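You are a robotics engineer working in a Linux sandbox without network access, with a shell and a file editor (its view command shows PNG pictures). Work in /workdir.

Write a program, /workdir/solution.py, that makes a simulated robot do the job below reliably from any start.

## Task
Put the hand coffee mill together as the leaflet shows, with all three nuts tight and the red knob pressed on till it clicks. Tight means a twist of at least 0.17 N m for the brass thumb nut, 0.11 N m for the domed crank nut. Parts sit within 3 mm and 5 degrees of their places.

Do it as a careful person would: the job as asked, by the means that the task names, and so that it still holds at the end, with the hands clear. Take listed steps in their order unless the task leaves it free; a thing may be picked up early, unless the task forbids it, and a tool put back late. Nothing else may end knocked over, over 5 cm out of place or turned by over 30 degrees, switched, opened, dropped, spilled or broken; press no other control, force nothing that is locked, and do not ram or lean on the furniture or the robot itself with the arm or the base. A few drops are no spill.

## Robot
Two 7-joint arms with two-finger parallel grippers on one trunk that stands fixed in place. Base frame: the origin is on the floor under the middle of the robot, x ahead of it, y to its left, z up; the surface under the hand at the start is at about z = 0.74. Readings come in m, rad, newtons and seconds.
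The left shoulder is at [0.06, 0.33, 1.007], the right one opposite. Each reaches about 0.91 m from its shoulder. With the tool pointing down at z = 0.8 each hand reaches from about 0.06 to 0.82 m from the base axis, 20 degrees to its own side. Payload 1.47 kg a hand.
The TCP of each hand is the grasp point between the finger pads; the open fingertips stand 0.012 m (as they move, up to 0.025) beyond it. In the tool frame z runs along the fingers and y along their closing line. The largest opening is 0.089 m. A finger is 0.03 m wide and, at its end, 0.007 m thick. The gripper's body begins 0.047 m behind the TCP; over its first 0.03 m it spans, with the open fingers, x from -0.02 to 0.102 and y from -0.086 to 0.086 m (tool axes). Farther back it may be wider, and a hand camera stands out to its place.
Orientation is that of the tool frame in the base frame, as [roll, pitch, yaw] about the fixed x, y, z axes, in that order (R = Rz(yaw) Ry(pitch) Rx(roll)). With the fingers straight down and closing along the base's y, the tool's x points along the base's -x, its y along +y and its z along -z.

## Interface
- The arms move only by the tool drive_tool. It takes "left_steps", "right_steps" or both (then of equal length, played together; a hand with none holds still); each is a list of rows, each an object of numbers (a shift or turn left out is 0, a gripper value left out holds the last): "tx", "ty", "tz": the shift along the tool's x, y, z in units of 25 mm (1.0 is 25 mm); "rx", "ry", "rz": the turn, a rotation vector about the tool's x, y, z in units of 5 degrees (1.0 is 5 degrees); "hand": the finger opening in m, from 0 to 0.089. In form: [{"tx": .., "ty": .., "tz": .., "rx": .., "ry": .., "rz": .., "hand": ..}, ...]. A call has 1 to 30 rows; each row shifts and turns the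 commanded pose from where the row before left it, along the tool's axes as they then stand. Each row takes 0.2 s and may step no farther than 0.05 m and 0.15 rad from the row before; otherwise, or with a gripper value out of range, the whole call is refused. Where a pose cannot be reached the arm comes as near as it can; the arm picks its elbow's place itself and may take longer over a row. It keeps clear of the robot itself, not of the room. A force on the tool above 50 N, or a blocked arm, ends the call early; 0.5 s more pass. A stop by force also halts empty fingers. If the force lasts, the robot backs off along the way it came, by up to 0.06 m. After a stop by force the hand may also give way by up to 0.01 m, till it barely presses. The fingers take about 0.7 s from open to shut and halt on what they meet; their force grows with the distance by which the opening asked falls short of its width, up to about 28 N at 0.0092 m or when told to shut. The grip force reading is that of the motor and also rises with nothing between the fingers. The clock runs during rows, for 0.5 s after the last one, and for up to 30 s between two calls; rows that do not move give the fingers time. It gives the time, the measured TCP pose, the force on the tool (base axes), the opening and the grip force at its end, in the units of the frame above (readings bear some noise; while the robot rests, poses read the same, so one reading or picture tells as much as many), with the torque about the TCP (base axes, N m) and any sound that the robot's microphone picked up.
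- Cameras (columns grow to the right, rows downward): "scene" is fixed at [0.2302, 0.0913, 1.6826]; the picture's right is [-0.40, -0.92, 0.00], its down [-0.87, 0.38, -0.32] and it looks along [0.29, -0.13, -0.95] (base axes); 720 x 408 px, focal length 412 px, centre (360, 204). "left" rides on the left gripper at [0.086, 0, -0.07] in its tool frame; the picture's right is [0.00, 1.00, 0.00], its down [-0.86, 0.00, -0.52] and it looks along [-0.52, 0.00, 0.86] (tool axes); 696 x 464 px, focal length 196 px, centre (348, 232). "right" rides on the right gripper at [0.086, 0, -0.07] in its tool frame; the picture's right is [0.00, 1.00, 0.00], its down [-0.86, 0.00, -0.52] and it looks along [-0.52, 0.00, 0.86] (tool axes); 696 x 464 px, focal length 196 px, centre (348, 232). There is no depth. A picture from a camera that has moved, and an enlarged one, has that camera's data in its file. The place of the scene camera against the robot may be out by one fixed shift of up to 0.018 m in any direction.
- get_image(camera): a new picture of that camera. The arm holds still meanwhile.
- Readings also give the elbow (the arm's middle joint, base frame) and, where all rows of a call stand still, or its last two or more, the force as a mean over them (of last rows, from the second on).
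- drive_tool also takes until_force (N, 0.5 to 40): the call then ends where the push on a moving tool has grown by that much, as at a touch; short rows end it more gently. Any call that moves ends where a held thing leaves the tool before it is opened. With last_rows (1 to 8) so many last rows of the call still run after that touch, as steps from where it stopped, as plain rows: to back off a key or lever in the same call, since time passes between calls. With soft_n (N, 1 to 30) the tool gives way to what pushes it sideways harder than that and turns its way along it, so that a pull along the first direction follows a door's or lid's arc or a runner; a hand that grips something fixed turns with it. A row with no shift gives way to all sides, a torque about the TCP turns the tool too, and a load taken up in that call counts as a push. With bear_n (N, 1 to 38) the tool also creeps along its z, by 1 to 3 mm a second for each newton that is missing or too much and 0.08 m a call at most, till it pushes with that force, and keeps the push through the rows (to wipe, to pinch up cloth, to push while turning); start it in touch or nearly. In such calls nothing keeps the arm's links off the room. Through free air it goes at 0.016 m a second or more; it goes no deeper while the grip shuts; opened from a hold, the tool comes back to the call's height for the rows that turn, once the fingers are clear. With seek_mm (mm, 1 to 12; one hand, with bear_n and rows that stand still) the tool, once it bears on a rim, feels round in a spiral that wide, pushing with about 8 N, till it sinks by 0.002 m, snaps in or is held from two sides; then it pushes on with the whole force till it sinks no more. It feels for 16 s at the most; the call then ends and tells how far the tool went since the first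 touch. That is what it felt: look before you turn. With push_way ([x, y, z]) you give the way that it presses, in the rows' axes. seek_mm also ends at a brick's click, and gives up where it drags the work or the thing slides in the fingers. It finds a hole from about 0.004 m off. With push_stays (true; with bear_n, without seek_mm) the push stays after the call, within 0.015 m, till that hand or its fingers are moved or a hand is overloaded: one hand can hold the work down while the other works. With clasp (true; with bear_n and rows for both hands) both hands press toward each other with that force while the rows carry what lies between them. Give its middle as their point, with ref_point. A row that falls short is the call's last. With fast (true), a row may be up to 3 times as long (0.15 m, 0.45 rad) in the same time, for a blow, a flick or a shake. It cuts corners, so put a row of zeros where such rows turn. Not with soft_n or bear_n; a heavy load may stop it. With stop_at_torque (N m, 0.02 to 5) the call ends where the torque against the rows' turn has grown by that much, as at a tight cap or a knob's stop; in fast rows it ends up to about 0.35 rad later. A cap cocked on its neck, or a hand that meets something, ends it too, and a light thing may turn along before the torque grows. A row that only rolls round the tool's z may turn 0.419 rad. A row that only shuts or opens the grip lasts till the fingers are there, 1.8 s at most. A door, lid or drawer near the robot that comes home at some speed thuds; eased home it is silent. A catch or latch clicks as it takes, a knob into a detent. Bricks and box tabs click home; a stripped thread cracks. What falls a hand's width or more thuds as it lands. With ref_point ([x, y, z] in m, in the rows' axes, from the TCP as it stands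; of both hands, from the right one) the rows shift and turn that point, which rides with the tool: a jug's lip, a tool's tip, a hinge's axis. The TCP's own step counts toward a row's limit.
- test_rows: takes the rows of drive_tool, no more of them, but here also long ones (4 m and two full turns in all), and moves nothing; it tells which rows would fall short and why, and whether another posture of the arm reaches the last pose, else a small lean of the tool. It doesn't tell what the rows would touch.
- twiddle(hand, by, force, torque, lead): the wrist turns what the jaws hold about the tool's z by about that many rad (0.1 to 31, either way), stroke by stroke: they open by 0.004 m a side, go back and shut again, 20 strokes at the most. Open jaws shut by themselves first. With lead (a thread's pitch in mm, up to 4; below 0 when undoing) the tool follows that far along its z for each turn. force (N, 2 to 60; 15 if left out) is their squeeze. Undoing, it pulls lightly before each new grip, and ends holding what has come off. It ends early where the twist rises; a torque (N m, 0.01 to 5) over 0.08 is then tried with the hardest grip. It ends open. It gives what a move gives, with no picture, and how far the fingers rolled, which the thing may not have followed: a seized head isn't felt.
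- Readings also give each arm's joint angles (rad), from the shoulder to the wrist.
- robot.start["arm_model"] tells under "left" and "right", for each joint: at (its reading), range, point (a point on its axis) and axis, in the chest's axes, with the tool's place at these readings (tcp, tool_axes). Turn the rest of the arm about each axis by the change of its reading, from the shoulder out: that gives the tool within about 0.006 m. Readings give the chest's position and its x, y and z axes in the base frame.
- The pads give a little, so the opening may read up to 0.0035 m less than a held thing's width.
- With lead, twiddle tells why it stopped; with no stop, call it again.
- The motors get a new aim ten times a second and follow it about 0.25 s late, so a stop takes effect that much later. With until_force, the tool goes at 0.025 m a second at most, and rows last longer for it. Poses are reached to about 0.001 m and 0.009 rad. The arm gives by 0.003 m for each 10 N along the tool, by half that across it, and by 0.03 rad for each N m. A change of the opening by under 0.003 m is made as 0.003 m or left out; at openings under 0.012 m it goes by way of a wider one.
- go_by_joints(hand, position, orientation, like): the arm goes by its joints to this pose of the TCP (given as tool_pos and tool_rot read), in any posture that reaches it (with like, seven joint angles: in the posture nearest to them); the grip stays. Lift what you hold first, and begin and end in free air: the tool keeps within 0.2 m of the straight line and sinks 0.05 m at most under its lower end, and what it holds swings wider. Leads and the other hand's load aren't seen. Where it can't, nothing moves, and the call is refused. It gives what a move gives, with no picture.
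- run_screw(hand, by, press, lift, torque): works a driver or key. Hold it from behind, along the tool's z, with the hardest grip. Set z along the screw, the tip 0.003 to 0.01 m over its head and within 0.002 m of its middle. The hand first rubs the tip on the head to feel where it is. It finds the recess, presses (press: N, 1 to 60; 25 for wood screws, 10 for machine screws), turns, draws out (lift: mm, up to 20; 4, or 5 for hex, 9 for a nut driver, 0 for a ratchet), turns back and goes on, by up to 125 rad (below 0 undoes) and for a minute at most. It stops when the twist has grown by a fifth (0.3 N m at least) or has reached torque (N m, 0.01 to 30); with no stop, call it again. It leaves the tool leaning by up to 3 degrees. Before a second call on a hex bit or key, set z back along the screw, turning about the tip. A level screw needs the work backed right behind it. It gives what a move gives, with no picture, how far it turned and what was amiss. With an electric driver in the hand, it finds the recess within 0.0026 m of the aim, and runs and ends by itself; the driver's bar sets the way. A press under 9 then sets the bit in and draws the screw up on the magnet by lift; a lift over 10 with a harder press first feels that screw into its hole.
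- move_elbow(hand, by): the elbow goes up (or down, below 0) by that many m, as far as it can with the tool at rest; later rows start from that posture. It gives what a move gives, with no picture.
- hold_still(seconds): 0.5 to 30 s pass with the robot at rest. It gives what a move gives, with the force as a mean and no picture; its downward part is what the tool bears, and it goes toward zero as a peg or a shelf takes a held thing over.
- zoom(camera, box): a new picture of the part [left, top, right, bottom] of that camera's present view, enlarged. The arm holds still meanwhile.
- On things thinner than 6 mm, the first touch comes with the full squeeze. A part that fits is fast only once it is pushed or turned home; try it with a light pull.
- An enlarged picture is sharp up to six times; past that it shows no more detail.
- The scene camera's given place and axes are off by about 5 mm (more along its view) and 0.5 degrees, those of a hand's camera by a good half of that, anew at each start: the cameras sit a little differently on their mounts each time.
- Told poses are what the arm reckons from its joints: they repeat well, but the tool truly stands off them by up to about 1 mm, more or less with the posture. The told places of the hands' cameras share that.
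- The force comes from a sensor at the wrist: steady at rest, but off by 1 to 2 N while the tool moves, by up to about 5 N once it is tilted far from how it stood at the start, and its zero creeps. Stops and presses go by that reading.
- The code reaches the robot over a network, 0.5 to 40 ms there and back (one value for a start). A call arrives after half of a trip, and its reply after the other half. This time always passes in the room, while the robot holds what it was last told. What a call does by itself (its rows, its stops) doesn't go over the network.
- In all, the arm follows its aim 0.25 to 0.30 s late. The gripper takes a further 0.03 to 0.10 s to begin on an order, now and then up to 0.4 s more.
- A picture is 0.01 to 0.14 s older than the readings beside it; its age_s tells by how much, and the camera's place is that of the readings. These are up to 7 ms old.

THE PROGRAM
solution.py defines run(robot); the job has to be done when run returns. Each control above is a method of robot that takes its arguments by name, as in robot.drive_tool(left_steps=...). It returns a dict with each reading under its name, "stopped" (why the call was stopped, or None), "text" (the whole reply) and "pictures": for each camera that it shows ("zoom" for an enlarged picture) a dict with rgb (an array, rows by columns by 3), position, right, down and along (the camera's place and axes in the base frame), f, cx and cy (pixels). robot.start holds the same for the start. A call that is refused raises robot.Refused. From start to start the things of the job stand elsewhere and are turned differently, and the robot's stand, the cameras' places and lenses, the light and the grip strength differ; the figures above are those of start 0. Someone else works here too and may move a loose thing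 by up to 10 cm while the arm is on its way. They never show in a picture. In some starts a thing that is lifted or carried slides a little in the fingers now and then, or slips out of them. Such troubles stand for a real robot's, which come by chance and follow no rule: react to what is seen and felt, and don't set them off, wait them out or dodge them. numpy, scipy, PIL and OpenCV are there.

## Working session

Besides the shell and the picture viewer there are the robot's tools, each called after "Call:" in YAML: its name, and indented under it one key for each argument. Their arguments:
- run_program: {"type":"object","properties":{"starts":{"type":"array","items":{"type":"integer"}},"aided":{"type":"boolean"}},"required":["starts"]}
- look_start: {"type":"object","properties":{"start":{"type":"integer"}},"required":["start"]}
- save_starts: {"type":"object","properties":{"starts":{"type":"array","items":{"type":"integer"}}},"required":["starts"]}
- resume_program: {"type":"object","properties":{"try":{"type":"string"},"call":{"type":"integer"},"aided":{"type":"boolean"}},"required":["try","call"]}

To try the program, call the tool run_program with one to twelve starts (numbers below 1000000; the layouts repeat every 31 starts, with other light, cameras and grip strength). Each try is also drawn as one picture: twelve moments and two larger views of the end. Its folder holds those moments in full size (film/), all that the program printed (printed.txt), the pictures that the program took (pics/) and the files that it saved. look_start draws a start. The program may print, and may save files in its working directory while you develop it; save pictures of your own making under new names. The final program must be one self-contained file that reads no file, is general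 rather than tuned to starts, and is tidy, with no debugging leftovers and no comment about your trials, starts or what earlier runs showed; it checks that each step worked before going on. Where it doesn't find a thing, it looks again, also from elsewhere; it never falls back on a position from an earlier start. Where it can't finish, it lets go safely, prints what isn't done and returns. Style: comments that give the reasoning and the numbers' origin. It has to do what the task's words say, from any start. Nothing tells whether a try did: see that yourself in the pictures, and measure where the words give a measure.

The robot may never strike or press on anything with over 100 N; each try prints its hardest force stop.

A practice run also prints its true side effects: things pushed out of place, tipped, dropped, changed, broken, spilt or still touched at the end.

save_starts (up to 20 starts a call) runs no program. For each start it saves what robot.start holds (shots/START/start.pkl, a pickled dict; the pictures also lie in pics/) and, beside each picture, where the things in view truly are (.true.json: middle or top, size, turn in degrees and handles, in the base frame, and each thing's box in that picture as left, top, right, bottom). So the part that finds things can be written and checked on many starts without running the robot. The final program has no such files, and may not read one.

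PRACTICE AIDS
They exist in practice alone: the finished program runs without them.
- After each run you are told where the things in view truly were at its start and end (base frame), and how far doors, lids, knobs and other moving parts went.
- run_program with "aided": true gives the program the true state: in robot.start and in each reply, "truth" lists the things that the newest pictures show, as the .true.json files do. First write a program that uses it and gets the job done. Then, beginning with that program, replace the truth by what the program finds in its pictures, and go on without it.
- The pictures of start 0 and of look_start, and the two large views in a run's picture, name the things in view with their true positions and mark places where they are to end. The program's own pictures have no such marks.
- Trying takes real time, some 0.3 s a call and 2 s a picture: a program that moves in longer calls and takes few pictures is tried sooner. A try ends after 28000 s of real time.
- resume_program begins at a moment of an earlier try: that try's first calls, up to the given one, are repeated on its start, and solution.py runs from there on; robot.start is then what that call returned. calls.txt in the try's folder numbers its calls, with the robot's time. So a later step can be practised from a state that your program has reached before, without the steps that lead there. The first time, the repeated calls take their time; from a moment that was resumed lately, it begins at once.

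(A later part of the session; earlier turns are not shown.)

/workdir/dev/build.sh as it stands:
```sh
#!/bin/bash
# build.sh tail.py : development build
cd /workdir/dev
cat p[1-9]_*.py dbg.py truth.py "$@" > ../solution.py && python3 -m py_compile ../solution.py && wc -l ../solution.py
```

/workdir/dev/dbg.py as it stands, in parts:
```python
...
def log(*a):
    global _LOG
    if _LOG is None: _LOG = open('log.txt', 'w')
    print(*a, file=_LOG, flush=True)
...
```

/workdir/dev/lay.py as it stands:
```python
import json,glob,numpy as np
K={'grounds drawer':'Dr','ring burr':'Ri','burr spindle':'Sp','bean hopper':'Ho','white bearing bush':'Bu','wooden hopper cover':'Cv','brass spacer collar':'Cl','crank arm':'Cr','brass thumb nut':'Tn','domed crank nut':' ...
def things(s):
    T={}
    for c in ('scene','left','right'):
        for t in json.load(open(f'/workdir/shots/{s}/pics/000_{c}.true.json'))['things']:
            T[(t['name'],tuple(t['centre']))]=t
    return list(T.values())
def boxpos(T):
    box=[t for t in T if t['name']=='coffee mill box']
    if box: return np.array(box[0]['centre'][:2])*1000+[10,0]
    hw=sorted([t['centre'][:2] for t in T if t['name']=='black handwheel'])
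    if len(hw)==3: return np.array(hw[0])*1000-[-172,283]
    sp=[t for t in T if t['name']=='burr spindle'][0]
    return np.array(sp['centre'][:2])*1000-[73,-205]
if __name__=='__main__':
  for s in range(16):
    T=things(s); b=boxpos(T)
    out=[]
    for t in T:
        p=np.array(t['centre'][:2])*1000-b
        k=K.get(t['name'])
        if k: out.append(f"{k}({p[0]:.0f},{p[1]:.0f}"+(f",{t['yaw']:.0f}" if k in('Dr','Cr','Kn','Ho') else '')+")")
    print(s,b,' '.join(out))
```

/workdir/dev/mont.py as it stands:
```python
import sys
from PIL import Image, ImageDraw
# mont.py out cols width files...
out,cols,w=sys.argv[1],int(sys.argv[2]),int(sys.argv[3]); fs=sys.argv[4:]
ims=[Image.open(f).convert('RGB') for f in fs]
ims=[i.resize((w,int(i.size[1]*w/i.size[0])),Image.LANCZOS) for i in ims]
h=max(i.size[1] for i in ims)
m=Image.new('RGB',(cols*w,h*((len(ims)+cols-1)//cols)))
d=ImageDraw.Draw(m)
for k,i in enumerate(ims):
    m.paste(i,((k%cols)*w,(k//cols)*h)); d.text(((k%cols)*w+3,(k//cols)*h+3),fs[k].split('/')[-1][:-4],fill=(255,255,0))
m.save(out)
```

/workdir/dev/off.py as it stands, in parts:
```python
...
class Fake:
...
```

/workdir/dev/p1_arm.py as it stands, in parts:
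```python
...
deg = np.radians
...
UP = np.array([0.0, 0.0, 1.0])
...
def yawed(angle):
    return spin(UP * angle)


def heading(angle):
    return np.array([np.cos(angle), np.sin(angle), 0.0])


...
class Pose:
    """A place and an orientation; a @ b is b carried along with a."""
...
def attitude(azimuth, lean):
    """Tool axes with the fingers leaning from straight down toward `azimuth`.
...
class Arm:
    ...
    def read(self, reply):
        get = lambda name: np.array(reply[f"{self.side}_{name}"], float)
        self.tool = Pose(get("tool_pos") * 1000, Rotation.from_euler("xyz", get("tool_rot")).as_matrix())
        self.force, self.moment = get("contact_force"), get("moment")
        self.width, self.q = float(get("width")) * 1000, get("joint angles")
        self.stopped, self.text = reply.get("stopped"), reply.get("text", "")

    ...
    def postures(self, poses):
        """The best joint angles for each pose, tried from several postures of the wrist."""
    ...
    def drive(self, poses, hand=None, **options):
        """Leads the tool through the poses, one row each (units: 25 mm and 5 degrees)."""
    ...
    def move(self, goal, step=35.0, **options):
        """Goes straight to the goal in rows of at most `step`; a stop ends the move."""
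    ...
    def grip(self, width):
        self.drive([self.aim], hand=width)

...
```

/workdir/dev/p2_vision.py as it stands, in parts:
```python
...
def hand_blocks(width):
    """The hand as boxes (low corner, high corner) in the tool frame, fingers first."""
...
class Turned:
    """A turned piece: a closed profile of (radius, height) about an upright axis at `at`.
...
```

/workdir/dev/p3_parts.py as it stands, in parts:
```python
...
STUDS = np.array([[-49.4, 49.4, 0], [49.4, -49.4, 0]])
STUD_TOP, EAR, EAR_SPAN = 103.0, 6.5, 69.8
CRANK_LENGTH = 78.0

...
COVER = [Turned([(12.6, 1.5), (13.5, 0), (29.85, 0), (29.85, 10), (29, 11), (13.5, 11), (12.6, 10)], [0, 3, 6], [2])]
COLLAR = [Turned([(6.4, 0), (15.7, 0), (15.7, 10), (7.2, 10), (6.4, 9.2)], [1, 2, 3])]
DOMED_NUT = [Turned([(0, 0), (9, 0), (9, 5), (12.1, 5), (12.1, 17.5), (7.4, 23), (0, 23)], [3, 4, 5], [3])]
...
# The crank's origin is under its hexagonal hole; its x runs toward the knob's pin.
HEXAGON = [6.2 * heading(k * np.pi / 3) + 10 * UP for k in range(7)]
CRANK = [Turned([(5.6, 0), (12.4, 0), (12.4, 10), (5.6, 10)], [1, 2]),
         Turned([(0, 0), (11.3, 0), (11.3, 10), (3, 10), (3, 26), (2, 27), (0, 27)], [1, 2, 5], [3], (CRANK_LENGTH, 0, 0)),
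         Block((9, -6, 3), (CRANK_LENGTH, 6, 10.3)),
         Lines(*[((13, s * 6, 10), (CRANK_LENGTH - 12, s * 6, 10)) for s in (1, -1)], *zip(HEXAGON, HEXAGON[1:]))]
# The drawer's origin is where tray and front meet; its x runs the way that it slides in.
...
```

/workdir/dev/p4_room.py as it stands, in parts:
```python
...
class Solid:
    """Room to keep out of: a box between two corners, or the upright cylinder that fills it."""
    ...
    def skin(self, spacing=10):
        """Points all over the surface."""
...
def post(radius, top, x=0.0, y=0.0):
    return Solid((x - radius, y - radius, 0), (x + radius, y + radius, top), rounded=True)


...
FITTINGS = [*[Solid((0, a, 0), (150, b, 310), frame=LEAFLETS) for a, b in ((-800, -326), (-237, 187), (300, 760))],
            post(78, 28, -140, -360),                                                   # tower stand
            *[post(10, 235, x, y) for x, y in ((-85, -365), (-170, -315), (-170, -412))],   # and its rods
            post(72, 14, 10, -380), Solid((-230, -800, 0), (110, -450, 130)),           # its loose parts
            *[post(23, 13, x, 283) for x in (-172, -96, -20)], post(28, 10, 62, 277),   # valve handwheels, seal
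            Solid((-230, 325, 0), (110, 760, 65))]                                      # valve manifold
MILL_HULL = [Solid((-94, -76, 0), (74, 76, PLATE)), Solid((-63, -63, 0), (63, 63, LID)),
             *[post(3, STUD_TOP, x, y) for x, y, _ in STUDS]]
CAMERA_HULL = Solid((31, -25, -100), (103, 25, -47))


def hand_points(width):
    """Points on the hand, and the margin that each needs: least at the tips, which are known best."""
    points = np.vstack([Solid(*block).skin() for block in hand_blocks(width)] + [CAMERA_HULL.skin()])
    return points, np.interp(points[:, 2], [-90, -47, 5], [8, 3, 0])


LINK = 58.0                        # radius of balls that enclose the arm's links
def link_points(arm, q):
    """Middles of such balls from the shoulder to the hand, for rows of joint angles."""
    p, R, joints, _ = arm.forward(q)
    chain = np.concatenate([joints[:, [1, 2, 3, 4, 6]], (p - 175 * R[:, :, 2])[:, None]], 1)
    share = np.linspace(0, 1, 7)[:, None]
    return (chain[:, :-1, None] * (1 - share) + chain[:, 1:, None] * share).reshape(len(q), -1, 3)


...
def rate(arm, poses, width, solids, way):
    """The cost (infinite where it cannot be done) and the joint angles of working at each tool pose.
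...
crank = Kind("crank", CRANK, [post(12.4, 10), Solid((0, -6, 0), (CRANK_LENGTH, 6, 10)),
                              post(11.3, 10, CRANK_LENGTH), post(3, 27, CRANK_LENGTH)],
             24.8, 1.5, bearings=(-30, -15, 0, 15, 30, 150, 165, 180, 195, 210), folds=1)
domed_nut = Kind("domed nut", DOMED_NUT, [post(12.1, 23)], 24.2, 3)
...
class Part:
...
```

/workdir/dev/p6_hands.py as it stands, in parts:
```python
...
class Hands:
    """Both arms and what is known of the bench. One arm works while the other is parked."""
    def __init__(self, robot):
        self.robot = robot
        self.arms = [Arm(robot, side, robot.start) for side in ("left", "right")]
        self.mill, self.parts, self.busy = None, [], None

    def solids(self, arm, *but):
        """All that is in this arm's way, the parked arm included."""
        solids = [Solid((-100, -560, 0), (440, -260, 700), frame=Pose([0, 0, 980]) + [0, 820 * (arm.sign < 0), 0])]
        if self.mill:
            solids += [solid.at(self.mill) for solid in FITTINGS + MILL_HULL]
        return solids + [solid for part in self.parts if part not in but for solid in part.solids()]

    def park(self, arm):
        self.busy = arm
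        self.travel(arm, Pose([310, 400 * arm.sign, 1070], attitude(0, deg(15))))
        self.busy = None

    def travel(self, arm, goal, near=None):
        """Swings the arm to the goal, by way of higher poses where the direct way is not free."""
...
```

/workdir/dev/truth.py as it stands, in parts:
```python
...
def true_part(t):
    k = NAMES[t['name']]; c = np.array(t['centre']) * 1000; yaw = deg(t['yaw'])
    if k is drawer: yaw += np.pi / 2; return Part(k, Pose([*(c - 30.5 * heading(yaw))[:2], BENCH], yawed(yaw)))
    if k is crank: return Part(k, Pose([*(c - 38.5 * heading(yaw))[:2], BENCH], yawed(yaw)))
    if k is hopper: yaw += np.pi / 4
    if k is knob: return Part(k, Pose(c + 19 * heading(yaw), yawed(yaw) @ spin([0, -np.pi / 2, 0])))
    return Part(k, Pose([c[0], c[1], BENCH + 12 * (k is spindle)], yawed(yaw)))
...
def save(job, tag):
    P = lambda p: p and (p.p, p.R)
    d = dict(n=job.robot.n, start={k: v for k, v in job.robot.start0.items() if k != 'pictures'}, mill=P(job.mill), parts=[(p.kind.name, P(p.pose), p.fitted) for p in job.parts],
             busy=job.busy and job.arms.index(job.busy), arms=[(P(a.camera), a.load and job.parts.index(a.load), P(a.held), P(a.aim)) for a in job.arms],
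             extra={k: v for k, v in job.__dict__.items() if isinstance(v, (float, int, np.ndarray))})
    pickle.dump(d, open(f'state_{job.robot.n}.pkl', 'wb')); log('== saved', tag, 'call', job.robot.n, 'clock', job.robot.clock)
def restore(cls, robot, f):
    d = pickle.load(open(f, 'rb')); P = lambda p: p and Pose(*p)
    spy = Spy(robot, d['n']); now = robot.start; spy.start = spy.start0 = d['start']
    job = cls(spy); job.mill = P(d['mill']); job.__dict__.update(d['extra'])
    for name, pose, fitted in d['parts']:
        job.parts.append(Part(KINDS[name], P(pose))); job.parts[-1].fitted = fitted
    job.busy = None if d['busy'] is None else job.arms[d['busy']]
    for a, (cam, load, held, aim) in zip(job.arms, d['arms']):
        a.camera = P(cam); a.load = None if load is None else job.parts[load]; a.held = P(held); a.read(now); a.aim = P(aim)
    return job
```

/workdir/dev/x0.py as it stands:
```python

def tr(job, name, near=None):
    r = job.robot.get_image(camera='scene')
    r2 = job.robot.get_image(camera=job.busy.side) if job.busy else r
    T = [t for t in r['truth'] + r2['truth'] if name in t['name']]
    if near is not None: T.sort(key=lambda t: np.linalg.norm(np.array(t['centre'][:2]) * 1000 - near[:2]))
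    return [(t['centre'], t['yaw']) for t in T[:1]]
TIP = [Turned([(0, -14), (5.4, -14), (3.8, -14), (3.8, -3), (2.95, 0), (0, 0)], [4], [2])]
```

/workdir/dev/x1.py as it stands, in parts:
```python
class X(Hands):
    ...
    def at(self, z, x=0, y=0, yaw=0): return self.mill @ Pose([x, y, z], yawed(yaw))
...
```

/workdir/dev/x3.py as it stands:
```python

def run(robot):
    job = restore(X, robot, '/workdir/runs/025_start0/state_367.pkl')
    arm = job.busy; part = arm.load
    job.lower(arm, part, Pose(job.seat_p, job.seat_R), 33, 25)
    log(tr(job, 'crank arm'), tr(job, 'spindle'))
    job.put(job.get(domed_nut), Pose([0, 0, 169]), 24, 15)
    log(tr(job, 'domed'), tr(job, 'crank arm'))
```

View /tmp/m1.png

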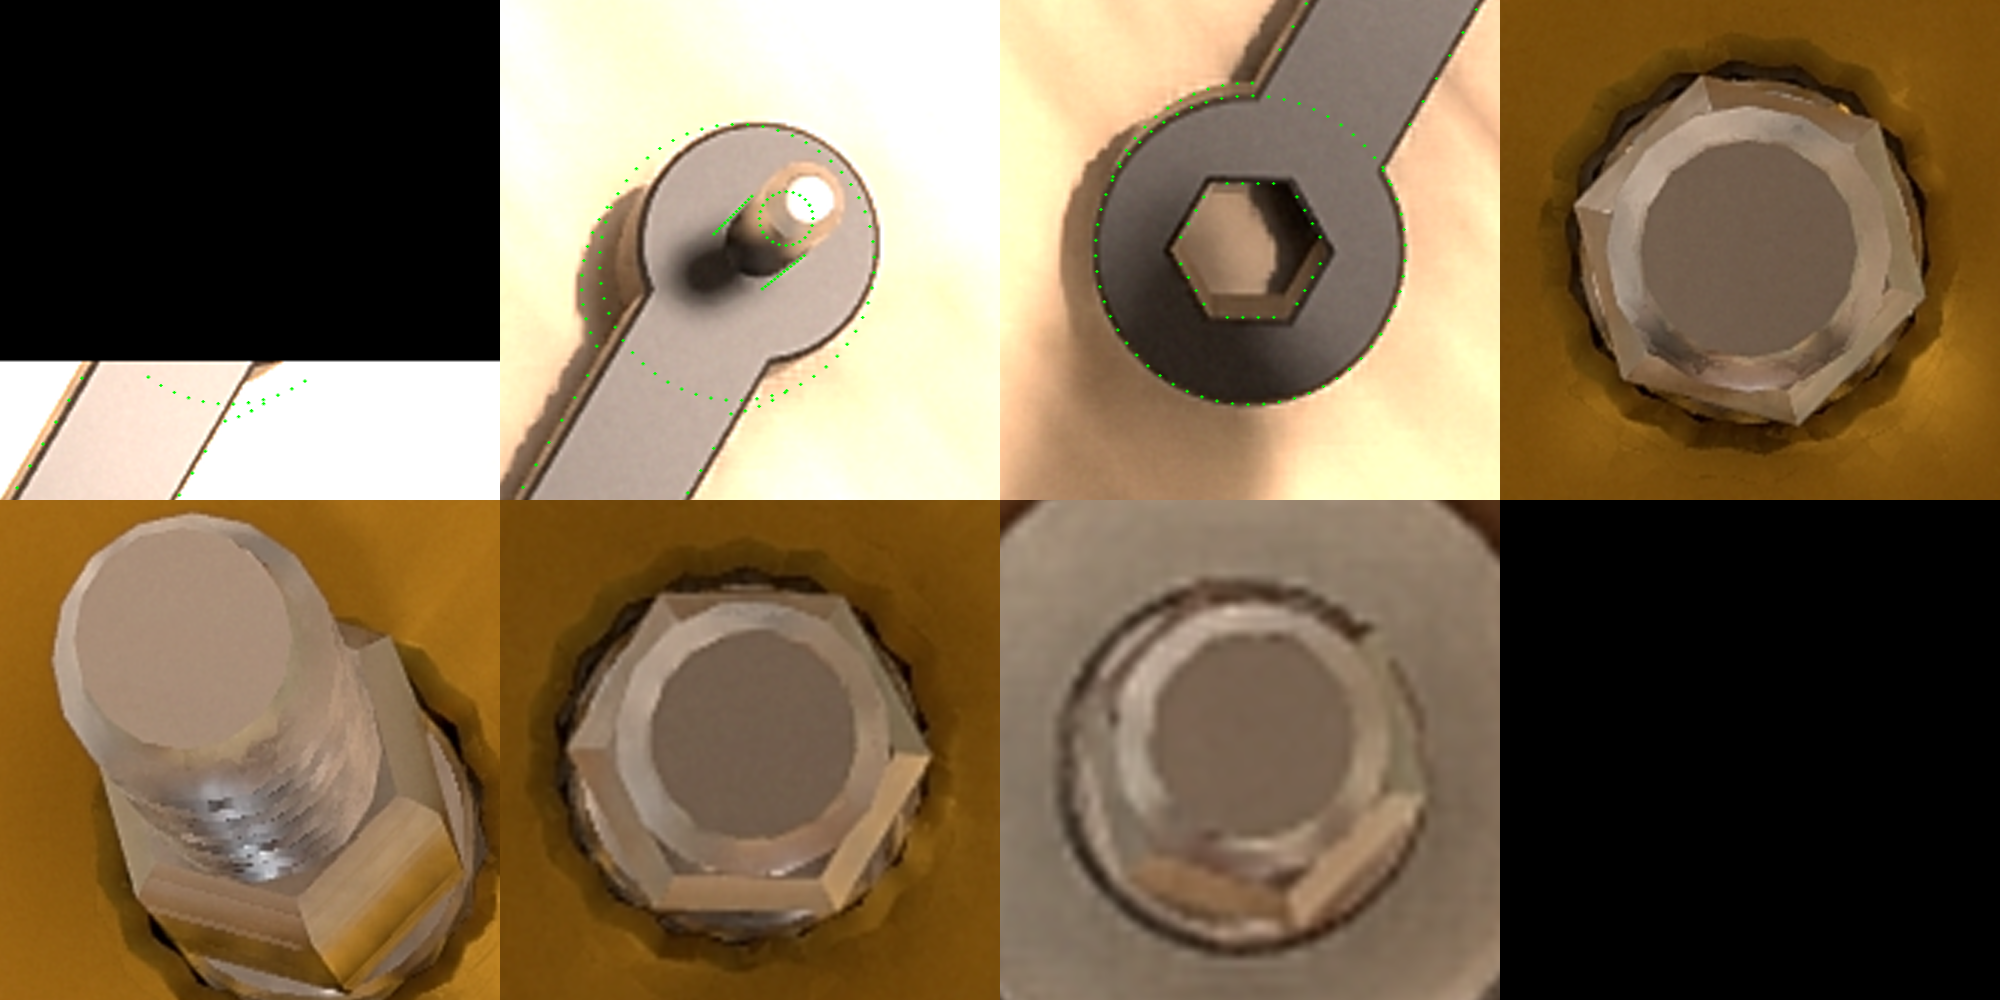

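```bash
cd /workdir/dev; python3 - <<'EOF'
s=open('p3_parts.py').read()
s=s.replace("CRANK_LENGTH = 78.0","CRANK_LENGTH = 80.0").replace("(11.3, 0), (11.3, 10), (3, 10)","(9.55, 0), (9.55, 10), (3, 10)").replace("6.2 * heading(k","6.45 * heading(k").replace("(12.4, 0), (12.4, 10)","(12.45, 0), (12.45, 10)")
s=s.replace("COLLAR = [Turned([(6.4, 0), (15.7, 0), (15.7, 10), (7.2, 10), (6.4, 9.2)], [1, 2, 3])]","COLLAR = [Turned([(6.25, 0), (15.55, 0), (15.55, 9.7), (7.3, 10), (6.25, 9.2)], [0, 1, 2, 3])]")
s=s.replace("(CRANK_LENGTH - 12, s * 6, 10)","(CRANK_LENGTH - 9, s * 6, 10)")
open('p3_parts.py','w').write(s)
s=open('p4_room.py').read()
s=s.replace("post(11.3, 10, CRANK_LENGTH)","post(9.6, 10, CRANK_LENGTH)")
open('p4_room.py','w').write(s)
s=open('truth.py').read()
s=s.replace("38.5 * heading","38.55 * heading")
open('truth.py','w').write(s)
EOF
./build.sh x0.py x1.py x3.py
```

```text
1058 ../solution.py
```

Call:
resume_program:
  try: "025_start0"
  call: 367
  aided: true

```text
start 0: the program ran to its end; ended at 650 s after 32 calls; force stops 0; side effects: none; picture: runs/026_start0/film.png
truly, at the start (base frame, m): grounds drawer middle [0.565, 0.121, 0.759], turned -101.0 degrees; ring burr middle [0.43, -0.003, 0.752], turned 39.0 degrees; burr spindle middle [0.743, -0.24, 0.816], turned -90.0 degrees; bean hopper middle [0.632, -0.179, 0.765], turned -48.0 degrees; white bearing bush middle [0.414, -0.152, 0.751], turned -171.0 degrees; wooden hopper cover middle [0.706, 0.134, 0.745], turned -4.0 degrees; brass spacer collar middle [0.464, 0.169, 0.745], turned 39.0 degrees; crank arm middle [0.343, 0.128, 0.753], turned -159.0 degrees; brass thumb nut middle [0.544, 0.039, 0.749], turned -114.0 degrees; brass thumb nut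 middle [0.491, -0.143, 0.749], turned -144.0 degrees; domed crank nut middle [0.493, 0.041, 0.751], turned -115.0 degrees; red crank knob middle [0.659, -0.299, 0.754], turned 169.0 degrees; black handwheel middle [0.498, 0.248, 0.746], turned -90.0 degrees; black handwheel middle [0.574, 0.248, 0.746], turned -90.0 degrees; black handwheel middle [0.65, 0.248, 0.746], turned -90.0 degrees; coffee mill box middle [0.66, -0.035, 0.791], turned -90.0 degrees
truly, at the end (base frame, m): grounds drawer middle [0.565, 0.121, 0.759], turned -101.0 degrees; bean hopper middle [0.667, -0.039, 0.85], turned -91.0 degrees; wooden hopper cover middle [0.667, -0.039, 0.88], turned -33.0 degrees; brass spacer collar middle [0.667, -0.039, 0.894], turned -109.0 degrees; crank arm middle [0.678, -0.078, 0.909], turned -74.0 degrees; brass thumb nut middle [0.62, 0.012, 0.84], turned 149.0 degrees; brass thumb nut middle [0.714, -0.089, 0.84], turned 37.0 degrees; domed crank nut middle [0.667, -0.04, 0.93], turned 108.0 degrees; red crank knob middle [0.659, -0.299, 0.754], turned 169.0 degrees; coffee mill box middle [0.659, -0.038, 0.791], turned -92.0 degrees; coffee mill leaflet middle [0.887, -0.02, 0.873], turned -90.0 degrees; spindle rest middle [0.743, -0.24, 0.753], turned -90.0 degrees; white stone filter middle [0.403, -0.532, 0.757], turned -90.0 degrees; black handwheel middle [0.65, 0.248, 0.746], turned -90.0 degrees; orange sealing ring middle [0.733, 0.242, 0.744], turned -90.0 degrees; coffee carafe middle [0.488, -0.532, 0.776], turned -90.0 degrees
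```

```bash
cd /workdir; cat runs/026_start0/log.txt | cut -c1-320; python3 dev/mont.py /tmp/m1.png 3 640 runs/026_start0/ov/*.jpg
```

```text
   #368 t595.8 l drive 2  p[663.4 -35.  963.8] F[-0.4, 0.0, 0.0] M[0.05, -0.02, 0.01] w24.8
   #369 t596.8 l drive 2 {'until_force': 5} p[663.3 -35.  958.8] F[-0.4, -0.1, -0.1] M[0.07, -0.02, 0.02] w24.8
== saved above crank call 369 clock 596.8
   #370 t600.8 l drive 16 {'until_force': 3} p[663.4 -35.3 931.6] F[-0.5, 0.1, 1.1] M[0.04, -0.02, 0.01] w24.8 stopped in row 16 (left hand): TOUCH
seat crank [  0.07  -0.03 159.99] [ 0.07 -0.03  0.99]
   #371 t601.8 l drive 1  p[663.4 -35.2 931.5] F[-0.3, 0.1, 0.5] M[0.03, -0.01, 0.01] w34.3
   #372 t602.9 l drive 3  p[663.8 -35.2 975. ] F[-0.3, -0.1, 0.5] M[0.03, -0.01, 0.01] w34.8
after [  0.69  -0.9  161.72] 0.7364769
== saved crank call 373 clock 602.9
[([0.677, -0.077, 0.91], -76.0)] [([0.667, -0.038, 0.86], -76.0)]
plan domed nut 4.785613912747735 ('left', np.float64(29.999999999999993), np.float64(109.99999999999997))
   #378 t607.1 l go_by 0  p[ 650.4  -27.6 1024.7] F[0.0, 0.1, 0.1] M[0.02, 0.01, -0.02] w34.3
   #379 t611.4 l go_by 0  p[494.4  35.4 833.3] F[-0.2, -0.2, 0.4] M[0.0, -0.01, -0.03] w34.8
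   #380 t612.1 l drive 1  p[494.4  35.5 833.2] F[-0.1, -0.2, 0.1] M[0.02, 0.01, -0.03] w34.8
look domed nut [493.07  41.32 740.  ] [0.07 0.32 0.  ] 0.0 0.6879413
   #382 t613.2 l drive 1  p[495.6  36.2 823. ] F[-0.2, -0.3, 0.3] M[0.01, 0.0, -0.04] w34.8
   #383 t616.0 l drive 11 {'until_force': 6} p[495.2  36.2 773.2] F[-0.2, -0.2, 0.4] M[-0.01, -0.01, -0.02] w34.3
   #384 t616.9 l drive 1  p[495.2  36.2 773.3] F[-0.4, -0.1, 0.5] M[-0.01, 0.01, -0.01] w24.8
   #385 t618.5 l drive 5  p[495.3  35.6 833.4] F[-0.1, -0.2, -0.8] M[0.02, 0.02, -0.02] w24.8
gauge domed nut [-0.06 -0.12  0.78] [-0.68 -6.46  0.01] 0.8126832
   #387 t623.9 l go_by 0  p[630.8 -17.4 973.6] F[0.0, 0.0, -0.3] M[0.02, 0.04, -0.02] w24.8
gauge domed nut [-0.07  0.05  0.47] [-0.14  3.81 -0.  ] 0.8151416
mill [667.91 -39.6  740.  ] [ 0.41 -0.04 -0.  ] -2.1653715430670006 0.5489636
   #389 t627.1 l drive 2  p[663.1 -36.6 964.6] F[-0.2, -0.1, -0.2] M[0.03, 0.0, 0.01] w24.8
   #390 t628.1 l drive 2 {'until_force': 5} p[662.6 -36.7 958.9] F[-0.1, 0.0, -0.3] M[0.01, 0.02, -0.02] w24.8
== saved above domed nut call 390 clock 628.1
   #391 t630.1 l drive 11 {'until_force': 3} p[663.4 -36.8 951.2] F[0.1, -0.4, 0.9] M[0.04, -0.06, -0.01] w24.8 stopped in row 7 (left hand): TOUCH
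seat domed nut [  0.43  -0.32 179.18] [ 0.42 -0.34 10.18]
   #392 t647.3 l drive 3 {'bear_n': 8, 'seek_mm': 4, 'push_way': [-0.5, -0.0, 0.86]} p[663.5 -40.1 948.4] F[1.6, 2.5, 7.8] M[0.1, -0.12, -0.03] w24.8 the left tool went since the first touch: [0.0002, -0.0032, -0.0028]
seat domed nut [  0.9  -3.5 176.4] [ 0.77 -3.54  7.4 ]
   #393 t648.6 l drive 1  p[663.5 -39.8 948.2] F[-0.2, 0.1, 0.0] M[0.0, -0.02, -0.01] w34.0
   #394 t649.8 l drive 3  p[661.1 -41.7 974.4] F[-0.1, 0.0, 0.3] M[0.01, 0.02, -0.02] w34.0
after [ -0.11  -0.43 171.56] 0.45049185
== saved domed nut call 395 clock 649.8
[([0.667, -0.04, 0.93], 108.0)] [([0.678, -0.078, 0.909], -74.0)]
```

View /tmp/m1.png

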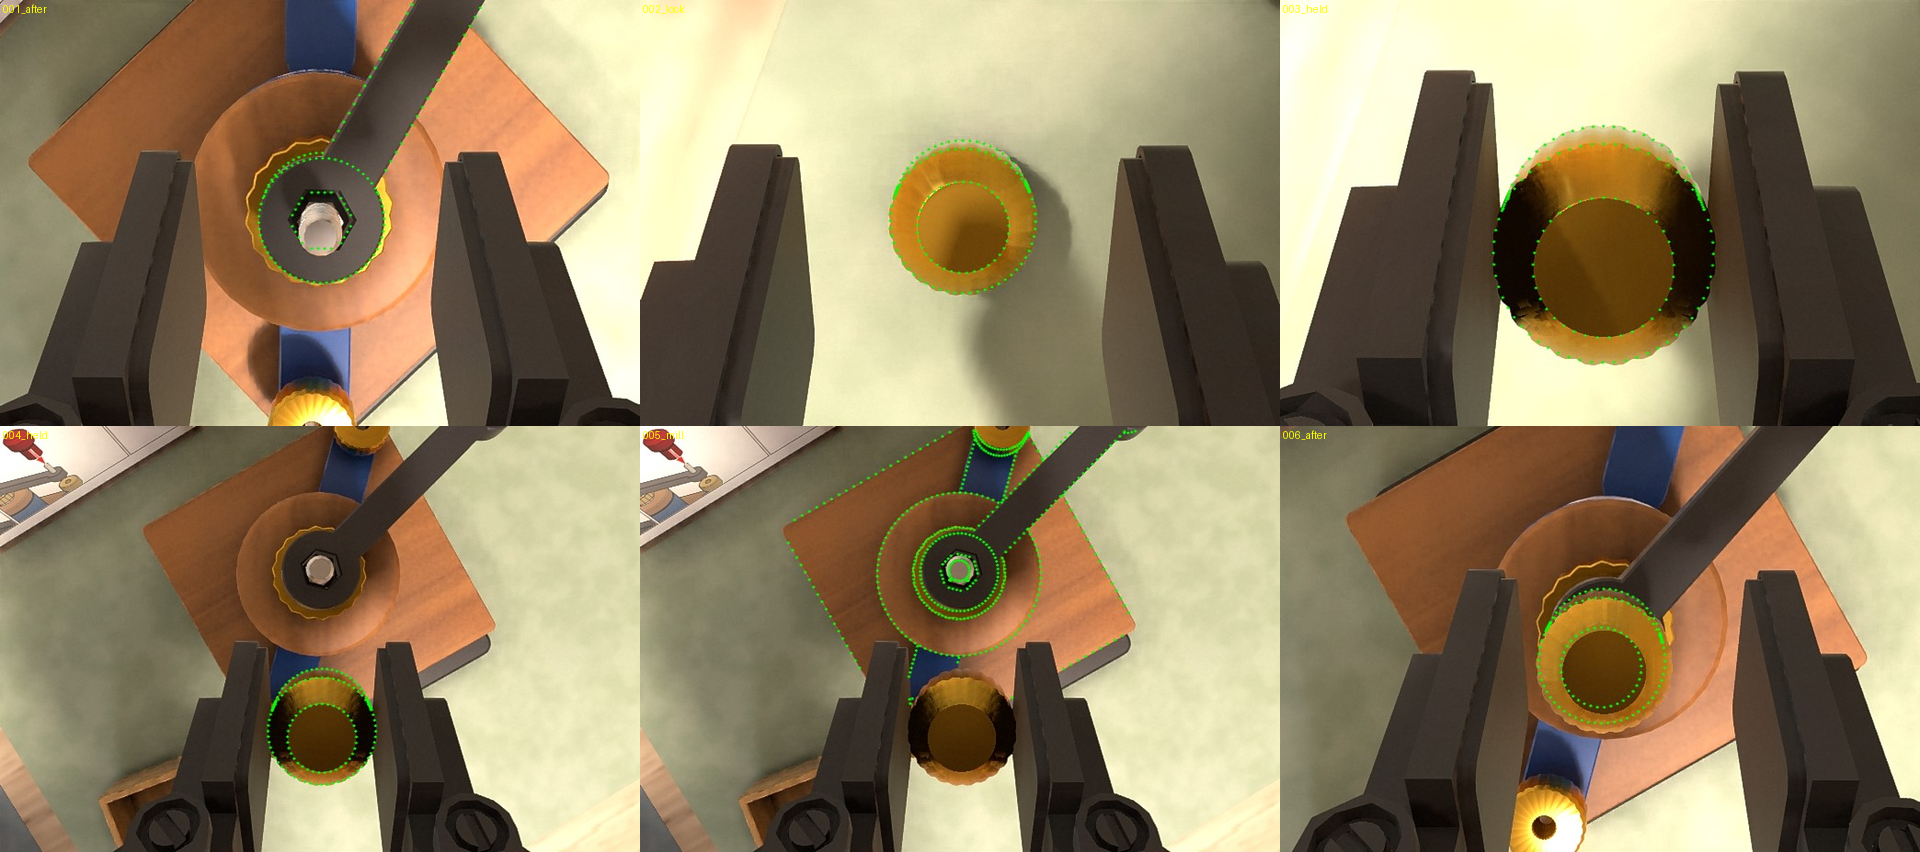

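```bash
cd /workdir/dev; cat > x3.py <<'EOF'

def run(robot):
    job = restore(X, robot, '/workdir/runs/026_start0/state_395.pkl')
    arm = job.busy
    seat = job.at(169).p + [0, -.5, 0]
    hold = domed_nut.hold(0, deg(30))
    P = lambda b: Pose(seat + 4 * UP, yawed(b)) @ hold
    b = deg(-35)
    arm.move(P(b) + 40 * UP); arm.grip(30); arm.move(P(b), step=4, until_force=4)
    job.seat, job.b = seat, b
    save(job, 'roll')
    f, l = heading(b), heading(b + np.pi / 2)
    s = 4.5
    cyc = [(3, 1), (-5, 1), (-13, 1), (-13, 0), (-13, -1), (-5, -1), (3, -1), (11, -1), (11, 0), (11, 1)]
    arm.move(P(b) + 11 * f); arm.move(P(b) + 11 * f + s * l)
    for k in range(3):
        arm.drive([P(b) + a * f + s * c * l for a, c in cyc]); log(tr(job, 'domed'), tr(job, 'crank arm'))
    arm.move(P(b))
    for k in range(1):
        arm.drive([P(b - deg(c)) for c in range(0, 41, 8)], hand=0, stop_at_torque=0.18); log(tr(job, 'domed'), tr(job, 'crank arm'))
        arm.grip(32); arm.move(P(b))
    save(job, 'rolled')
EOF
./build.sh x0.py x1.py x3.py
```

```text
1072 ../solution.py
```

Call:
resume_program:
  try: "026_start0"
  call: 395
  aided: true

```text
start 0: the program ran to its end; ended at 670 s after 28 calls; force stops 0; side effects: none; picture: runs/027_start0/film.png
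truly, at the start (base frame, m): grounds drawer middle [0.565, 0.121, 0.759], turned -101.0 degrees; ring burr middle [0.43, -0.003, 0.752], turned 39.0 degrees; burr spindle middle [0.743, -0.24, 0.816], turned -90.0 degrees; bean hopper middle [0.632, -0.179, 0.765], turned -48.0 degrees; white bearing bush middle [0.414, -0.152, 0.751], turned -171.0 degrees; wooden hopper cover middle [0.706, 0.134, 0.745], turned -4.0 degrees; brass spacer collar middle [0.464, 0.169, 0.745], turned 39.0 degrees; crank arm middle [0.343, 0.128, 0.753], turned -159.0 degrees; brass thumb nut middle [0.544, 0.039, 0.749], turned -114.0 degrees; brass thumb nut middle [0.491, -0.143, 0.749], turned -144.0 degrees; domed crank nut middle [0.493, 0.041, 0.751], turned -115.0 degrees; red crank knob middle [0.659, -0.299, 0.754], turned 169.0 degrees; black handwheel middle [0.498, 0.248, 0.746], turned -90.0 degrees; black handwheel middle [0.574, 0.248, 0.746], turned -90.0 degrees; black handwheel middle [0.65, 0.248, 0.746], turned -90.0 degrees; coffee mill box middle [0.66, -0.035, 0.791], turned -90.0 degrees
truly, at the end (base frame, m): grounds drawer middle [0.565, 0.121, 0.759], turned -101.0 degrees; bean hopper middle [0.667, -0.039, 0.85], turned -91.0 degrees; wooden hopper cover middle [0.667, -0.039, 0.88], turned -33.0 degrees; brass spacer collar middle [0.667, -0.039, 0.894], turned -111.0 degrees; crank arm middle [0.657, -0.077, 0.91], turned -105.0 degrees; brass thumb nut middle [0.62, 0.012, 0.84], turned 149.0 degrees; brass thumb nut middle [0.714, -0.089, 0.84], turned 37.0 degrees; domed crank nut middle [0.667, -0.039, 0.929], turned 5.0 degrees; red crank knob middle [0.659, -0.299, 0.754], turned 169.0 degrees; coffee mill box middle [0.659, -0.038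, 0.791], turned -92.0 degrees; coffee mill leaflet middle [0.887, -0.02, 0.873], turned -90.0 degrees; spindle rest middle [0.743, -0.24, 0.753], turned -90.0 degrees; black handwheel middle [0.65, 0.248, 0.746], turned -90.0 degrees; orange sealing ring middle [0.733, 0.242, 0.744], turned -90.0 degrees; white stone filter middle [0.403, -0.532, 0.757], turned -90.0 degrees; coffee carafe middle [0.488, -0.532, 0.776], turned -90.0 degrees
```

```bash
cd /workdir; cat runs/027_start0/log.txt | cut -c1-250
```

```text
   #396 t650.8 l drive 1  p[662.6 -38.1 985.8] F[-0.1, 0.1, 0.3] M[-0.01, 0.0, -0.02] w34.0
   #397 t651.8 l drive 1  p[662.7 -38.1 985.8] F[-0.1, 0.1, 0.2] M[0.0, 0.01, -0.02] w29.9
   #398 t654.5 l drive 11 {'until_force': 4} p[663.4 -37.  946.1] F[0.0, 0.1, 0.4] M[0.01, 0.02, -0.03] w29.9
== saved roll call 398 clock 654.5
   #399 t655.3 l drive 1  p[672.4 -43.3 945.7] F[-0.1, 0.0, 0.3] M[0.02, 0.01, -0.02] w29.9
   #400 t656.0 l drive 1  p[675.  -40.1 945.8] F[-0.2, -0.3, 0.4] M[0.02, 0.01, -0.01] w29.9
   #401 t658.6 l drive 10  p[675.4 -39.9 946.2] F[-0.1, -0.1, 0.4] M[0.01, 0.04, -0.03] w29.9
[([0.669, -0.038, 0.93], 84.0)] [([0.677, -0.077, 0.91], -78.0)]
   #406 t661.4 l drive 10  p[675.2 -39.6 946.1] F[-0.1, -0.5, 0.3] M[0.02, 0.03, -0.02] w29.9
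[([0.669, -0.038, 0.929], 70.0)] [([0.676, -0.077, 0.91], -80.0)]
   #411 t664.1 l drive 10  p[674.7 -39.9 945.9] F[-0.3, -0.3, 0.5] M[0.03, 0.01, -0.01] w29.9
[([0.668, -0.038, 0.929], 45.0)] [([0.673, -0.077, 0.91], -83.0)]
   #416 t665.0 l drive 1  p[662.8 -37.1 946.1] F[0.1, 0.1, 0.5] M[0.01, 0.04, -0.02] w29.9
   #417 t667.0 l drive 6 {'stop_at_torque': 0.18} p[665.9 -34.4 945.8] F[-0.5, -0.1, 0.9] M[0.05, 0.0, 0.0] w24.5
[([0.667, -0.038, 0.929], 5.0)] [([0.657, -0.077, 0.91], -105.0)]
   #422 t668.1 l drive 1  p[665.9 -34.4 945.9] F[-0.4, -0.1, 0.6] M[0.05, -0.04, 0.03] w31.6
   #423 t670.0 l drive 6  p[663.3 -36.5 946.7] F[0.2, -0.1, 0.5] M[0.03, 0.05, -0.02] w31.6
== saved rolled call 423 clock 670.0
```

```bash
cd /workdir/dev; python3 - <<'EOF'
s=open('p6_hands.py').read()
old=s[s.index("    def solids(self, arm, *but):"):s.index("    def park(self, arm):")]
new='''    def solids(self, arm, *but):
        """All that is in this arm's way, the other arm included."""
        other = self.arms[arm is self.arms[0]]
        if other is self.helper:
            solids = [solid.at(other.tool) for solid in hand_solids(other.width)]
            solids += [Solid(p - LINK, p + LINK, rounded=True) for p in link_points(other, other.q[None])[0, 13::3]]
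        else:
            solids = [Solid((-100, -150, 980), (440, 150, 1680), frame=Pose([0, 410 * other.sign, 0]))]
        if self.mill:
            solids += [solid.at(self.mill) for solid in FITTINGS + MILL_HULL]
        return solids + [solid for part in self.parts if part not in but for solid in part.solids()]

'''
s=s.replace(old,new).replace("self.mill, self.parts, self.busy = None, [], None","self.mill, self.parts, self.busy, self.helper = None, [], None, None")
open('p6_hands.py','w').write(s)
s=open('p4_room.py').read()
s=s.replace('''CAMERA_HULL = Solid((31, -25, -100), (103, 25, -47))


def hand_points(width):''','''

def hand_solids(width):
    """The hand with its camera, in the tool frame."""
    return [Solid(*block) for block in hand_blocks(width)] + [Solid((31, -25, -100), (103, 25, -47))]


def hand_points(width):''').replace("np.vstack([Solid(*block).skin() for block in hand_blocks(width)] + [CAMERA_HULL.skin()])","np.vstack([solid.skin() for solid in hand_solids(width)])")
open('p4_room.py','w').write(s)
EOF
cat > /tmp/a5.py <<'EOF'
exec(open('/workdir/dev/off.py').read())
job=Hands(Fake(0)); L,R=job.arms
def build(mx,my,yaw=-90):
    job.mill=Pose([mx,my,740]); at=lambda z,x=0,y=0,yaw=0: job.mill@Pose([x,y,z],yawed(deg(yaw)))
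    job.parts=[Part(hopper,at(85,yaw=-45)),Part(cover,at(135)),Part(collar,at(149)),Part(crank,at(159,yaw=yaw)),*[Part(thumb_nut,at(90.5,*s[:2])) for s in STUDS],Part(domed_nut,at(169))]
    return at
for mx,my in ((670,-135),(720,-135),(670,-35),(720,65),(670,65)):
    at=build(mx,my); job.helper=None; print(mx,my)
    for lean in (90,80):
      az=np.arange(-10,61,10)
      poses=[Pose(at(164,0,-80).p-heading(deg(a))*(25+14),attitude(deg(a),deg(lean))) for a in az]
      c,q=rate(R,poses,0,job.solids(R,job.parts[3]),-40*heading(0)); print('  lean',lean,c)
    for a in (20,40):
      pose=Pose(at(164,0,-80).p-heading(deg(a))*(25+14),attitude(deg(a),deg(90)))
      R.tool=pose; R.q=R.postures([pose])[0][0]; R.width=0; job.helper=R
      B=np.arange(20,-130,-10)
      for lean in (30,45):
        c,q=rate(L,[at(169,yaw=b)@domed_nut.hold(0,deg(lean)) for b in B],32,job.solids(L,job.parts[-1]),25*UP); print('  az',a,lean,c.round(1))
EOF
python3 /tmp/a5.py
```

```text
670 -135
  lean 90 [inf inf inf inf inf inf inf inf]
  lean 80 [1.71 1.65 1.6  1.64 1.7   inf  inf  inf]
  az 20 30 [inf 6.  5.4 4.2 3.4 3.3 3.3 3.4 3.5 3.7 4.1 inf inf inf inf]
  az 20 45 [inf 5.3 5.1 5.1 4.3 3.7 3.7 3.8 3.8 3.8 3.8 4.1 5.5 inf inf]
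  az 40 30 [inf 6.  5.4 4.2 3.4 3.3 3.3 3.4 3.5 3.7 4.1 inf inf inf inf]
  az 40 45 [5.7 5.3 5.1 5.1 4.3 3.7 3.7 3.8 3.8 3.8 3.8 4.1 5.5 inf inf]
720 -135
  lean 90 [1.7  1.64 1.59 1.64 1.7  2.21  inf  inf]
  lean 80 [1.71 1.65 1.59 1.65 1.71 2.18  inf  inf]
  az 20 30 [inf inf inf 5.8 4.3 4.  4.  4.3 5.1 inf inf inf inf inf inf]
  az 20 45 [inf 5.9 5.3 5.1 4.2 3.5 3.5 3.7 3.8 4.  4.6 inf inf inf inf]
  az 40 30 [inf inf inf 5.8 4.3 4.  4.  4.3 5.1 inf inf inf inf inf inf]
  az 40 45 [inf 5.9 5.3 5.1 4.2 3.5 3.5 3.7 3.8 4.  4.6 inf inf inf inf]
670 -35
  lean 90 [2.21 1.69  inf  inf  inf  inf  inf  inf]
  lean 80 [2.19 1.7  1.65 1.59 1.65  inf  inf  inf]
  az 20 30 [5.1 4.9 4.9 3.9 3.2 3.2 3.2 3.3 3.3 3.4 3.5 3.7 4.1 inf inf]
  az 20 45 [inf 5.1 5.2 5.4 4.6 4.1 4.1 4.1 3.9 3.8 3.8 3.8 4.1 5.5 inf]
  az 40 30 [5.1 4.9 4.9 3.9 3.2 3.2 3.2 3.3 3.3 3.4 3.5 3.7 4.1 inf inf]
  az 40 45 [5.1 5.1 5.2 5.4 4.6 4.1 4.1 4.1 3.9 3.8 3.8 3.8 4.1 5.5 inf]
720 65
  lean 90 [2.17 2.22 1.68 1.62 1.62  inf  inf  inf]
  lean 80 [2.14 2.2  1.69 1.63 1.62  inf  inf  inf]
  az 20 30 [4.9 4.9 4.8 3.9 3.2 3.2 3.3 3.3 3.3 3.5 3.7 4.1 inf inf inf]
  az 20 45 [inf 5.2 5.5 5.4 4.6 4.1 4.1 3.9 3.8 3.8 3.8 4.  5.2 inf inf]
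  az 40 30 [4.9 4.9 4.8 3.9 3.2 3.2 3.3 3.3 3.3 3.5 3.7 4.1 inf inf inf]
  az 40 45 [5.1 5.2 5.5 5.4 4.6 4.1 4.1 3.9 3.8 3.8 3.8 4.  5.2 inf inf]
670 65
  lean 90 [2.17 2.22 1.69 1.63 1.6   inf  inf  inf]
  lean 80 [2.14 2.2  1.7  1.64 1.61  inf  inf  inf]
  az 20 30 [4.9 4.9 4.9 3.9 3.2 3.2 3.3 3.3 3.4 3.4 3.4 3.5 3.7 4.1 inf]
  az 20 45 [inf inf 6.5 5.6 5.4 4.7 4.2 5.3 3.8 3.8 3.8 3.8 3.9 4.4 inf]
  az 40 30 [4.9 4.9 4.9 3.9 3.2 3.2 3.3 3.3 3.4 3.4 3.4 3.5 3.7 4.1 inf]
  az 40 45 [5.1 inf 6.5 5.6 5.4 4.7 4.2 5.3 3.8 3.8 3.8 3.8 3.9 4.4 inf]
```

```bash
cd /workdir/dev; cat > x3.py <<'EOF'

def run(robot):
    job = restore(X, robot, '/workdir/runs/027_start0/state_423.pkl')
    arm, other = job.arms
    seat, b = job.seat, deg(-45)
    hold = domed_nut.hold(0, deg(30))
    P = lambda b: Pose(seat + 2 * UP, yawed(b)) @ hold
    arm.move(P(b)); arm.grip(30)
    job.helper, job.busy = arm, other
    R = attitude(deg(10), deg(80))
    stop = Pose(job.at(163, -9.55, -80).p - 26 * R[:, 2], R)
    job.travel(other, stop - 70 * heading(0)); other.grip(0)
    other.move(stop, step=4, until_force=4)
    log(tr(job, 'domed'), tr(job, 'crank arm'))
    job.helper, job.busy = other, arm
    job.b = b
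    save(job, 'stop')
    f, l = heading(b), heading(b + np.pi / 2)
    cyc = [(3, 1), (-5, 1), (-13, 1), (-13, 0), (-13, -1), (-5, -1), (3, -1), (11, -1), (11, 0), (11, 1)]
    arm.move(P(b) + 11 * f)
    for s in (5.5, 6.5):
        arm.move(P(b) + 11 * f + s * l)
        for k in range(2):
            arm.drive([P(b) + a * f + s * c * l for a, c in cyc]); log(s, tr(job, 'domed'), tr(job, 'crank arm'), other.force)
    for k in range(3):
        arm.drive([P(b) + a * f + s * c * l for a, c in cyc * 3]); log(s, tr(job, 'domed'), tr(job, 'crank arm'), other.force)
    arm.move(P(b)); log(tr(job, 'mill box'))
    save(job, 'rolled')
EOF
sed -i "s/busy=job.busy and job.arms.index(job.busy),/busy=job.busy and job.arms.index(job.busy), helper=job.helper and job.arms.index(job.helper),/; s/^    job.busy = None if d\['busy'\]/    job.helper = None if d.get('helper') is None else job.arms[d['helper']]\n&/" truth.py
./build.sh x0.py x1.py x3.py
```

```text
1088 ../solution.py
```

Call:
resume_program:
  try: "027_start0"
  call: 423
  aided: true

```text
start 0: the program ran to its end; ended at 719 s after 50 calls; force stops 0; side effects: mill crank is still touched; picture: runs/028_start0/film.png
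truly, at the start (base frame, m): grounds drawer middle [0.565, 0.121, 0.759], turned -101.0 degrees; ring burr middle [0.43, -0.003, 0.752], turned 39.0 degrees; burr spindle middle [0.743, -0.24, 0.816], turned -90.0 degrees; bean hopper middle [0.632, -0.179, 0.765], turned -48.0 degrees; white bearing bush middle [0.414, -0.152, 0.751], turned -171.0 degrees; wooden hopper cover middle [0.706, 0.134, 0.745], turned -4.0 degrees; brass spacer collar middle [0.464, 0.169, 0.745], turned 39.0 degrees; crank arm middle [0.343, 0.128, 0.753], turned -159.0 degrees; brass thumb nut middle [0.544, 0.039, 0.749], turned -114.0 degrees; brass thumb nut middle [0.491, -0.143, 0.749], turned -144.0 degrees; domed crank nut middle [0.493, 0.041, 0.751], turned -115.0 degrees; red crank knob middle [0.659, -0.299, 0.754], turned 169.0 degrees; black handwheel middle [0.498, 0.248, 0.746], turned -90.0 degrees; black handwheel middle [0.574, 0.248, 0.746], turned -90.0 degrees; black handwheel middle [0.65, 0.248, 0.746], turned -90.0 degrees; coffee mill box middle [0.66, -0.035, 0.791], turned -90.0 degrees
truly, at the end (base frame, m): grounds drawer middle [0.565, 0.121, 0.759], turned -101.0 degrees; bean hopper middle [0.667, -0.039, 0.85], turned -91.0 degrees; wooden hopper cover middle [0.668, -0.039, 0.88], turned -35.0 degrees; brass spacer collar middle [0.667, -0.038, 0.894], turned -111.0 degrees; crank arm middle [0.666, -0.078, 0.91], turned -92.0 degrees; brass thumb nut middle [0.62, 0.012, 0.84], turned 149.0 degrees; brass thumb nut middle [0.714, -0.089, 0.84], turned 37.0 degrees; domed crank nut middle [0.667, -0.038, 0.927], turned 42.0 degrees; red crank knob middle [0.659, -0.299, 0.754], turned 169.0 degrees; coffee mill box middle [0.659, -0.038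, 0.791], turned -92.0 degrees; spindle rest middle [0.743, -0.24, 0.753], turned -90.0 degrees; coffee mill leaflet middle [0.887, -0.02, 0.873], turned -90.0 degrees; drip tower stand middle [0.533, -0.395, 0.854], turned -90.0 degrees; three-armed plate middle [0.702, -0.405, 0.746], turned -90.0 degrees; black handwheel middle [0.65, 0.248, 0.746], turned -90.0 degrees; orange sealing ring middle [0.733, 0.242, 0.744], turned -90.0 degrees
```

```bash
cd /workdir; cat runs/028_start0/log.txt | cut -c1-250
```

```text
   #424 t671.1 l drive 2  p[663.8 -36.  943.9] F[-0.1, 0.1, 0.5] M[0.02, 0.01, -0.02] w31.6
   #425 t672.4 l drive 1  p[663.9 -35.9 943.9] F[0.0, 0.1, 0.5] M[0.02, 0.03, -0.02] w28.7
   #426 t677.3 r go_by 0  p[ 560.4 -123.6  907.6] F[-0.1, 0.2, 0.8] M[-0.02, 0.11, -0.05] w41.1
   #427 t678.5 r drive 1  p[ 560.4 -123.6  907.6] F[-0.2, 0.1, 0.8] M[-0.02, 0.11, -0.04] w0.0
   #428 t682.7 r drive 18 {'until_force': 4} p[ 630.9 -124.7  908.3] F[-0.3, -0.2, 0.7] M[-0.01, 0.11, 0.02] w0.0
[([0.667, -0.039, 0.929], 18.0)] [([0.666, -0.078, 0.91], -92.0)]
== saved stop call 432 clock 682.7
   #433 t683.6 l drive 1  p[671.5 -43.1 944.4] F[0.0, -0.2, 0.4] M[0.05, 0.02, 0.0] w28.7
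   #434 t684.4 l drive 1  p[675.2 -40.7 944. ] F[-0.5, -0.7, 0.3] M[0.03, 0.01, 0.0] w28.7
   #435 t687.7 l drive 10  p[675.2 -39.8 944. ] F[-1.3, -2.1, -0.3] M[0.0, 0.05, 0.0] w29.2
5.5 [([0.669, -0.037, 0.929], -31.0)] [([0.667, -0.077, 0.911], -93.0)] [-0.3 -0.2  0.7]
   #440 t690.5 l drive 10  p[675.2 -40.5 944.3] F[-1.6, -1.3, 0.4] M[0.04, 0.05, 0.0] w29.2
5.5 [([0.669, -0.038, 0.929], -72.0)] [([0.667, -0.077, 0.91], -93.0)] [-0.3 -0.2  0.7]
   #445 t691.4 l drive 1  p[675.7 -39.7 944.5] F[-2.7, -2.2, 0.3] M[0.03, 0.05, 0.01] w29.2
   #446 t694.0 l drive 10  p[675.2 -40.5 944.7] F[-2.6, -1.9, 1.0] M[0.01, 0.08, 0.01] w29.2
6.5 [([0.67, -0.038, 0.929], -126.0)] [([0.668, -0.077, 0.91], -93.0)] [-0.3 -0.2  0.7]
   #451 t696.7 l drive 10  p[675.1 -40.5 944.5] F[-2.0, -2.2, 0.8] M[0.01, 0.04, 0.03] w29.2
6.5 [([0.669, -0.037, 0.929], 179.0)] [([0.667, -0.077, 0.91], -93.0)] [-0.3 -0.2  0.7]
   #456 t703.5 l drive 30  p[675.3 -40.6 944.7] F[-2.5, -1.8, 1.0] M[-0.02, 0.09, 0.0] w29.2
6.5 [([0.67, -0.038, 0.928], 4.0)] [([0.668, -0.077, 0.91], -92.0)] [-0.3 -0.2  0.7]
   #461 t710.2 l drive 30  p[675.3 -40.4 944.6] F[-1.8, -2.0, 0.8] M[-0.02, 0.05, 0.02] w29.2
6.5 [([0.67, -0.037, 0.928], -169.0)] [([0.668, -0.077, 0.91], -92.0)] [-0.3 -0.2  0.7]
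   #466 t716.9 l drive 30  p[675.2 -40.5 944.2] F[-2.1, -1.6, 0.8] M[-0.03, 0.08, 0.0] w29.2
6.5 [([0.67, -0.037, 0.927], 47.0)] [([0.668, -0.077, 0.91], -92.0)] [-0.3 -0.2  0.7]
   #471 t718.6 l drive 1  p[664.5 -35.9 944.5] F[0.0, 0.1, 0.5] M[0.02, 0.02, -0.01] w28.7
[([0.659, -0.038, 0.791], -92.0)]
== saved rolled call 473 clock 718.6
```

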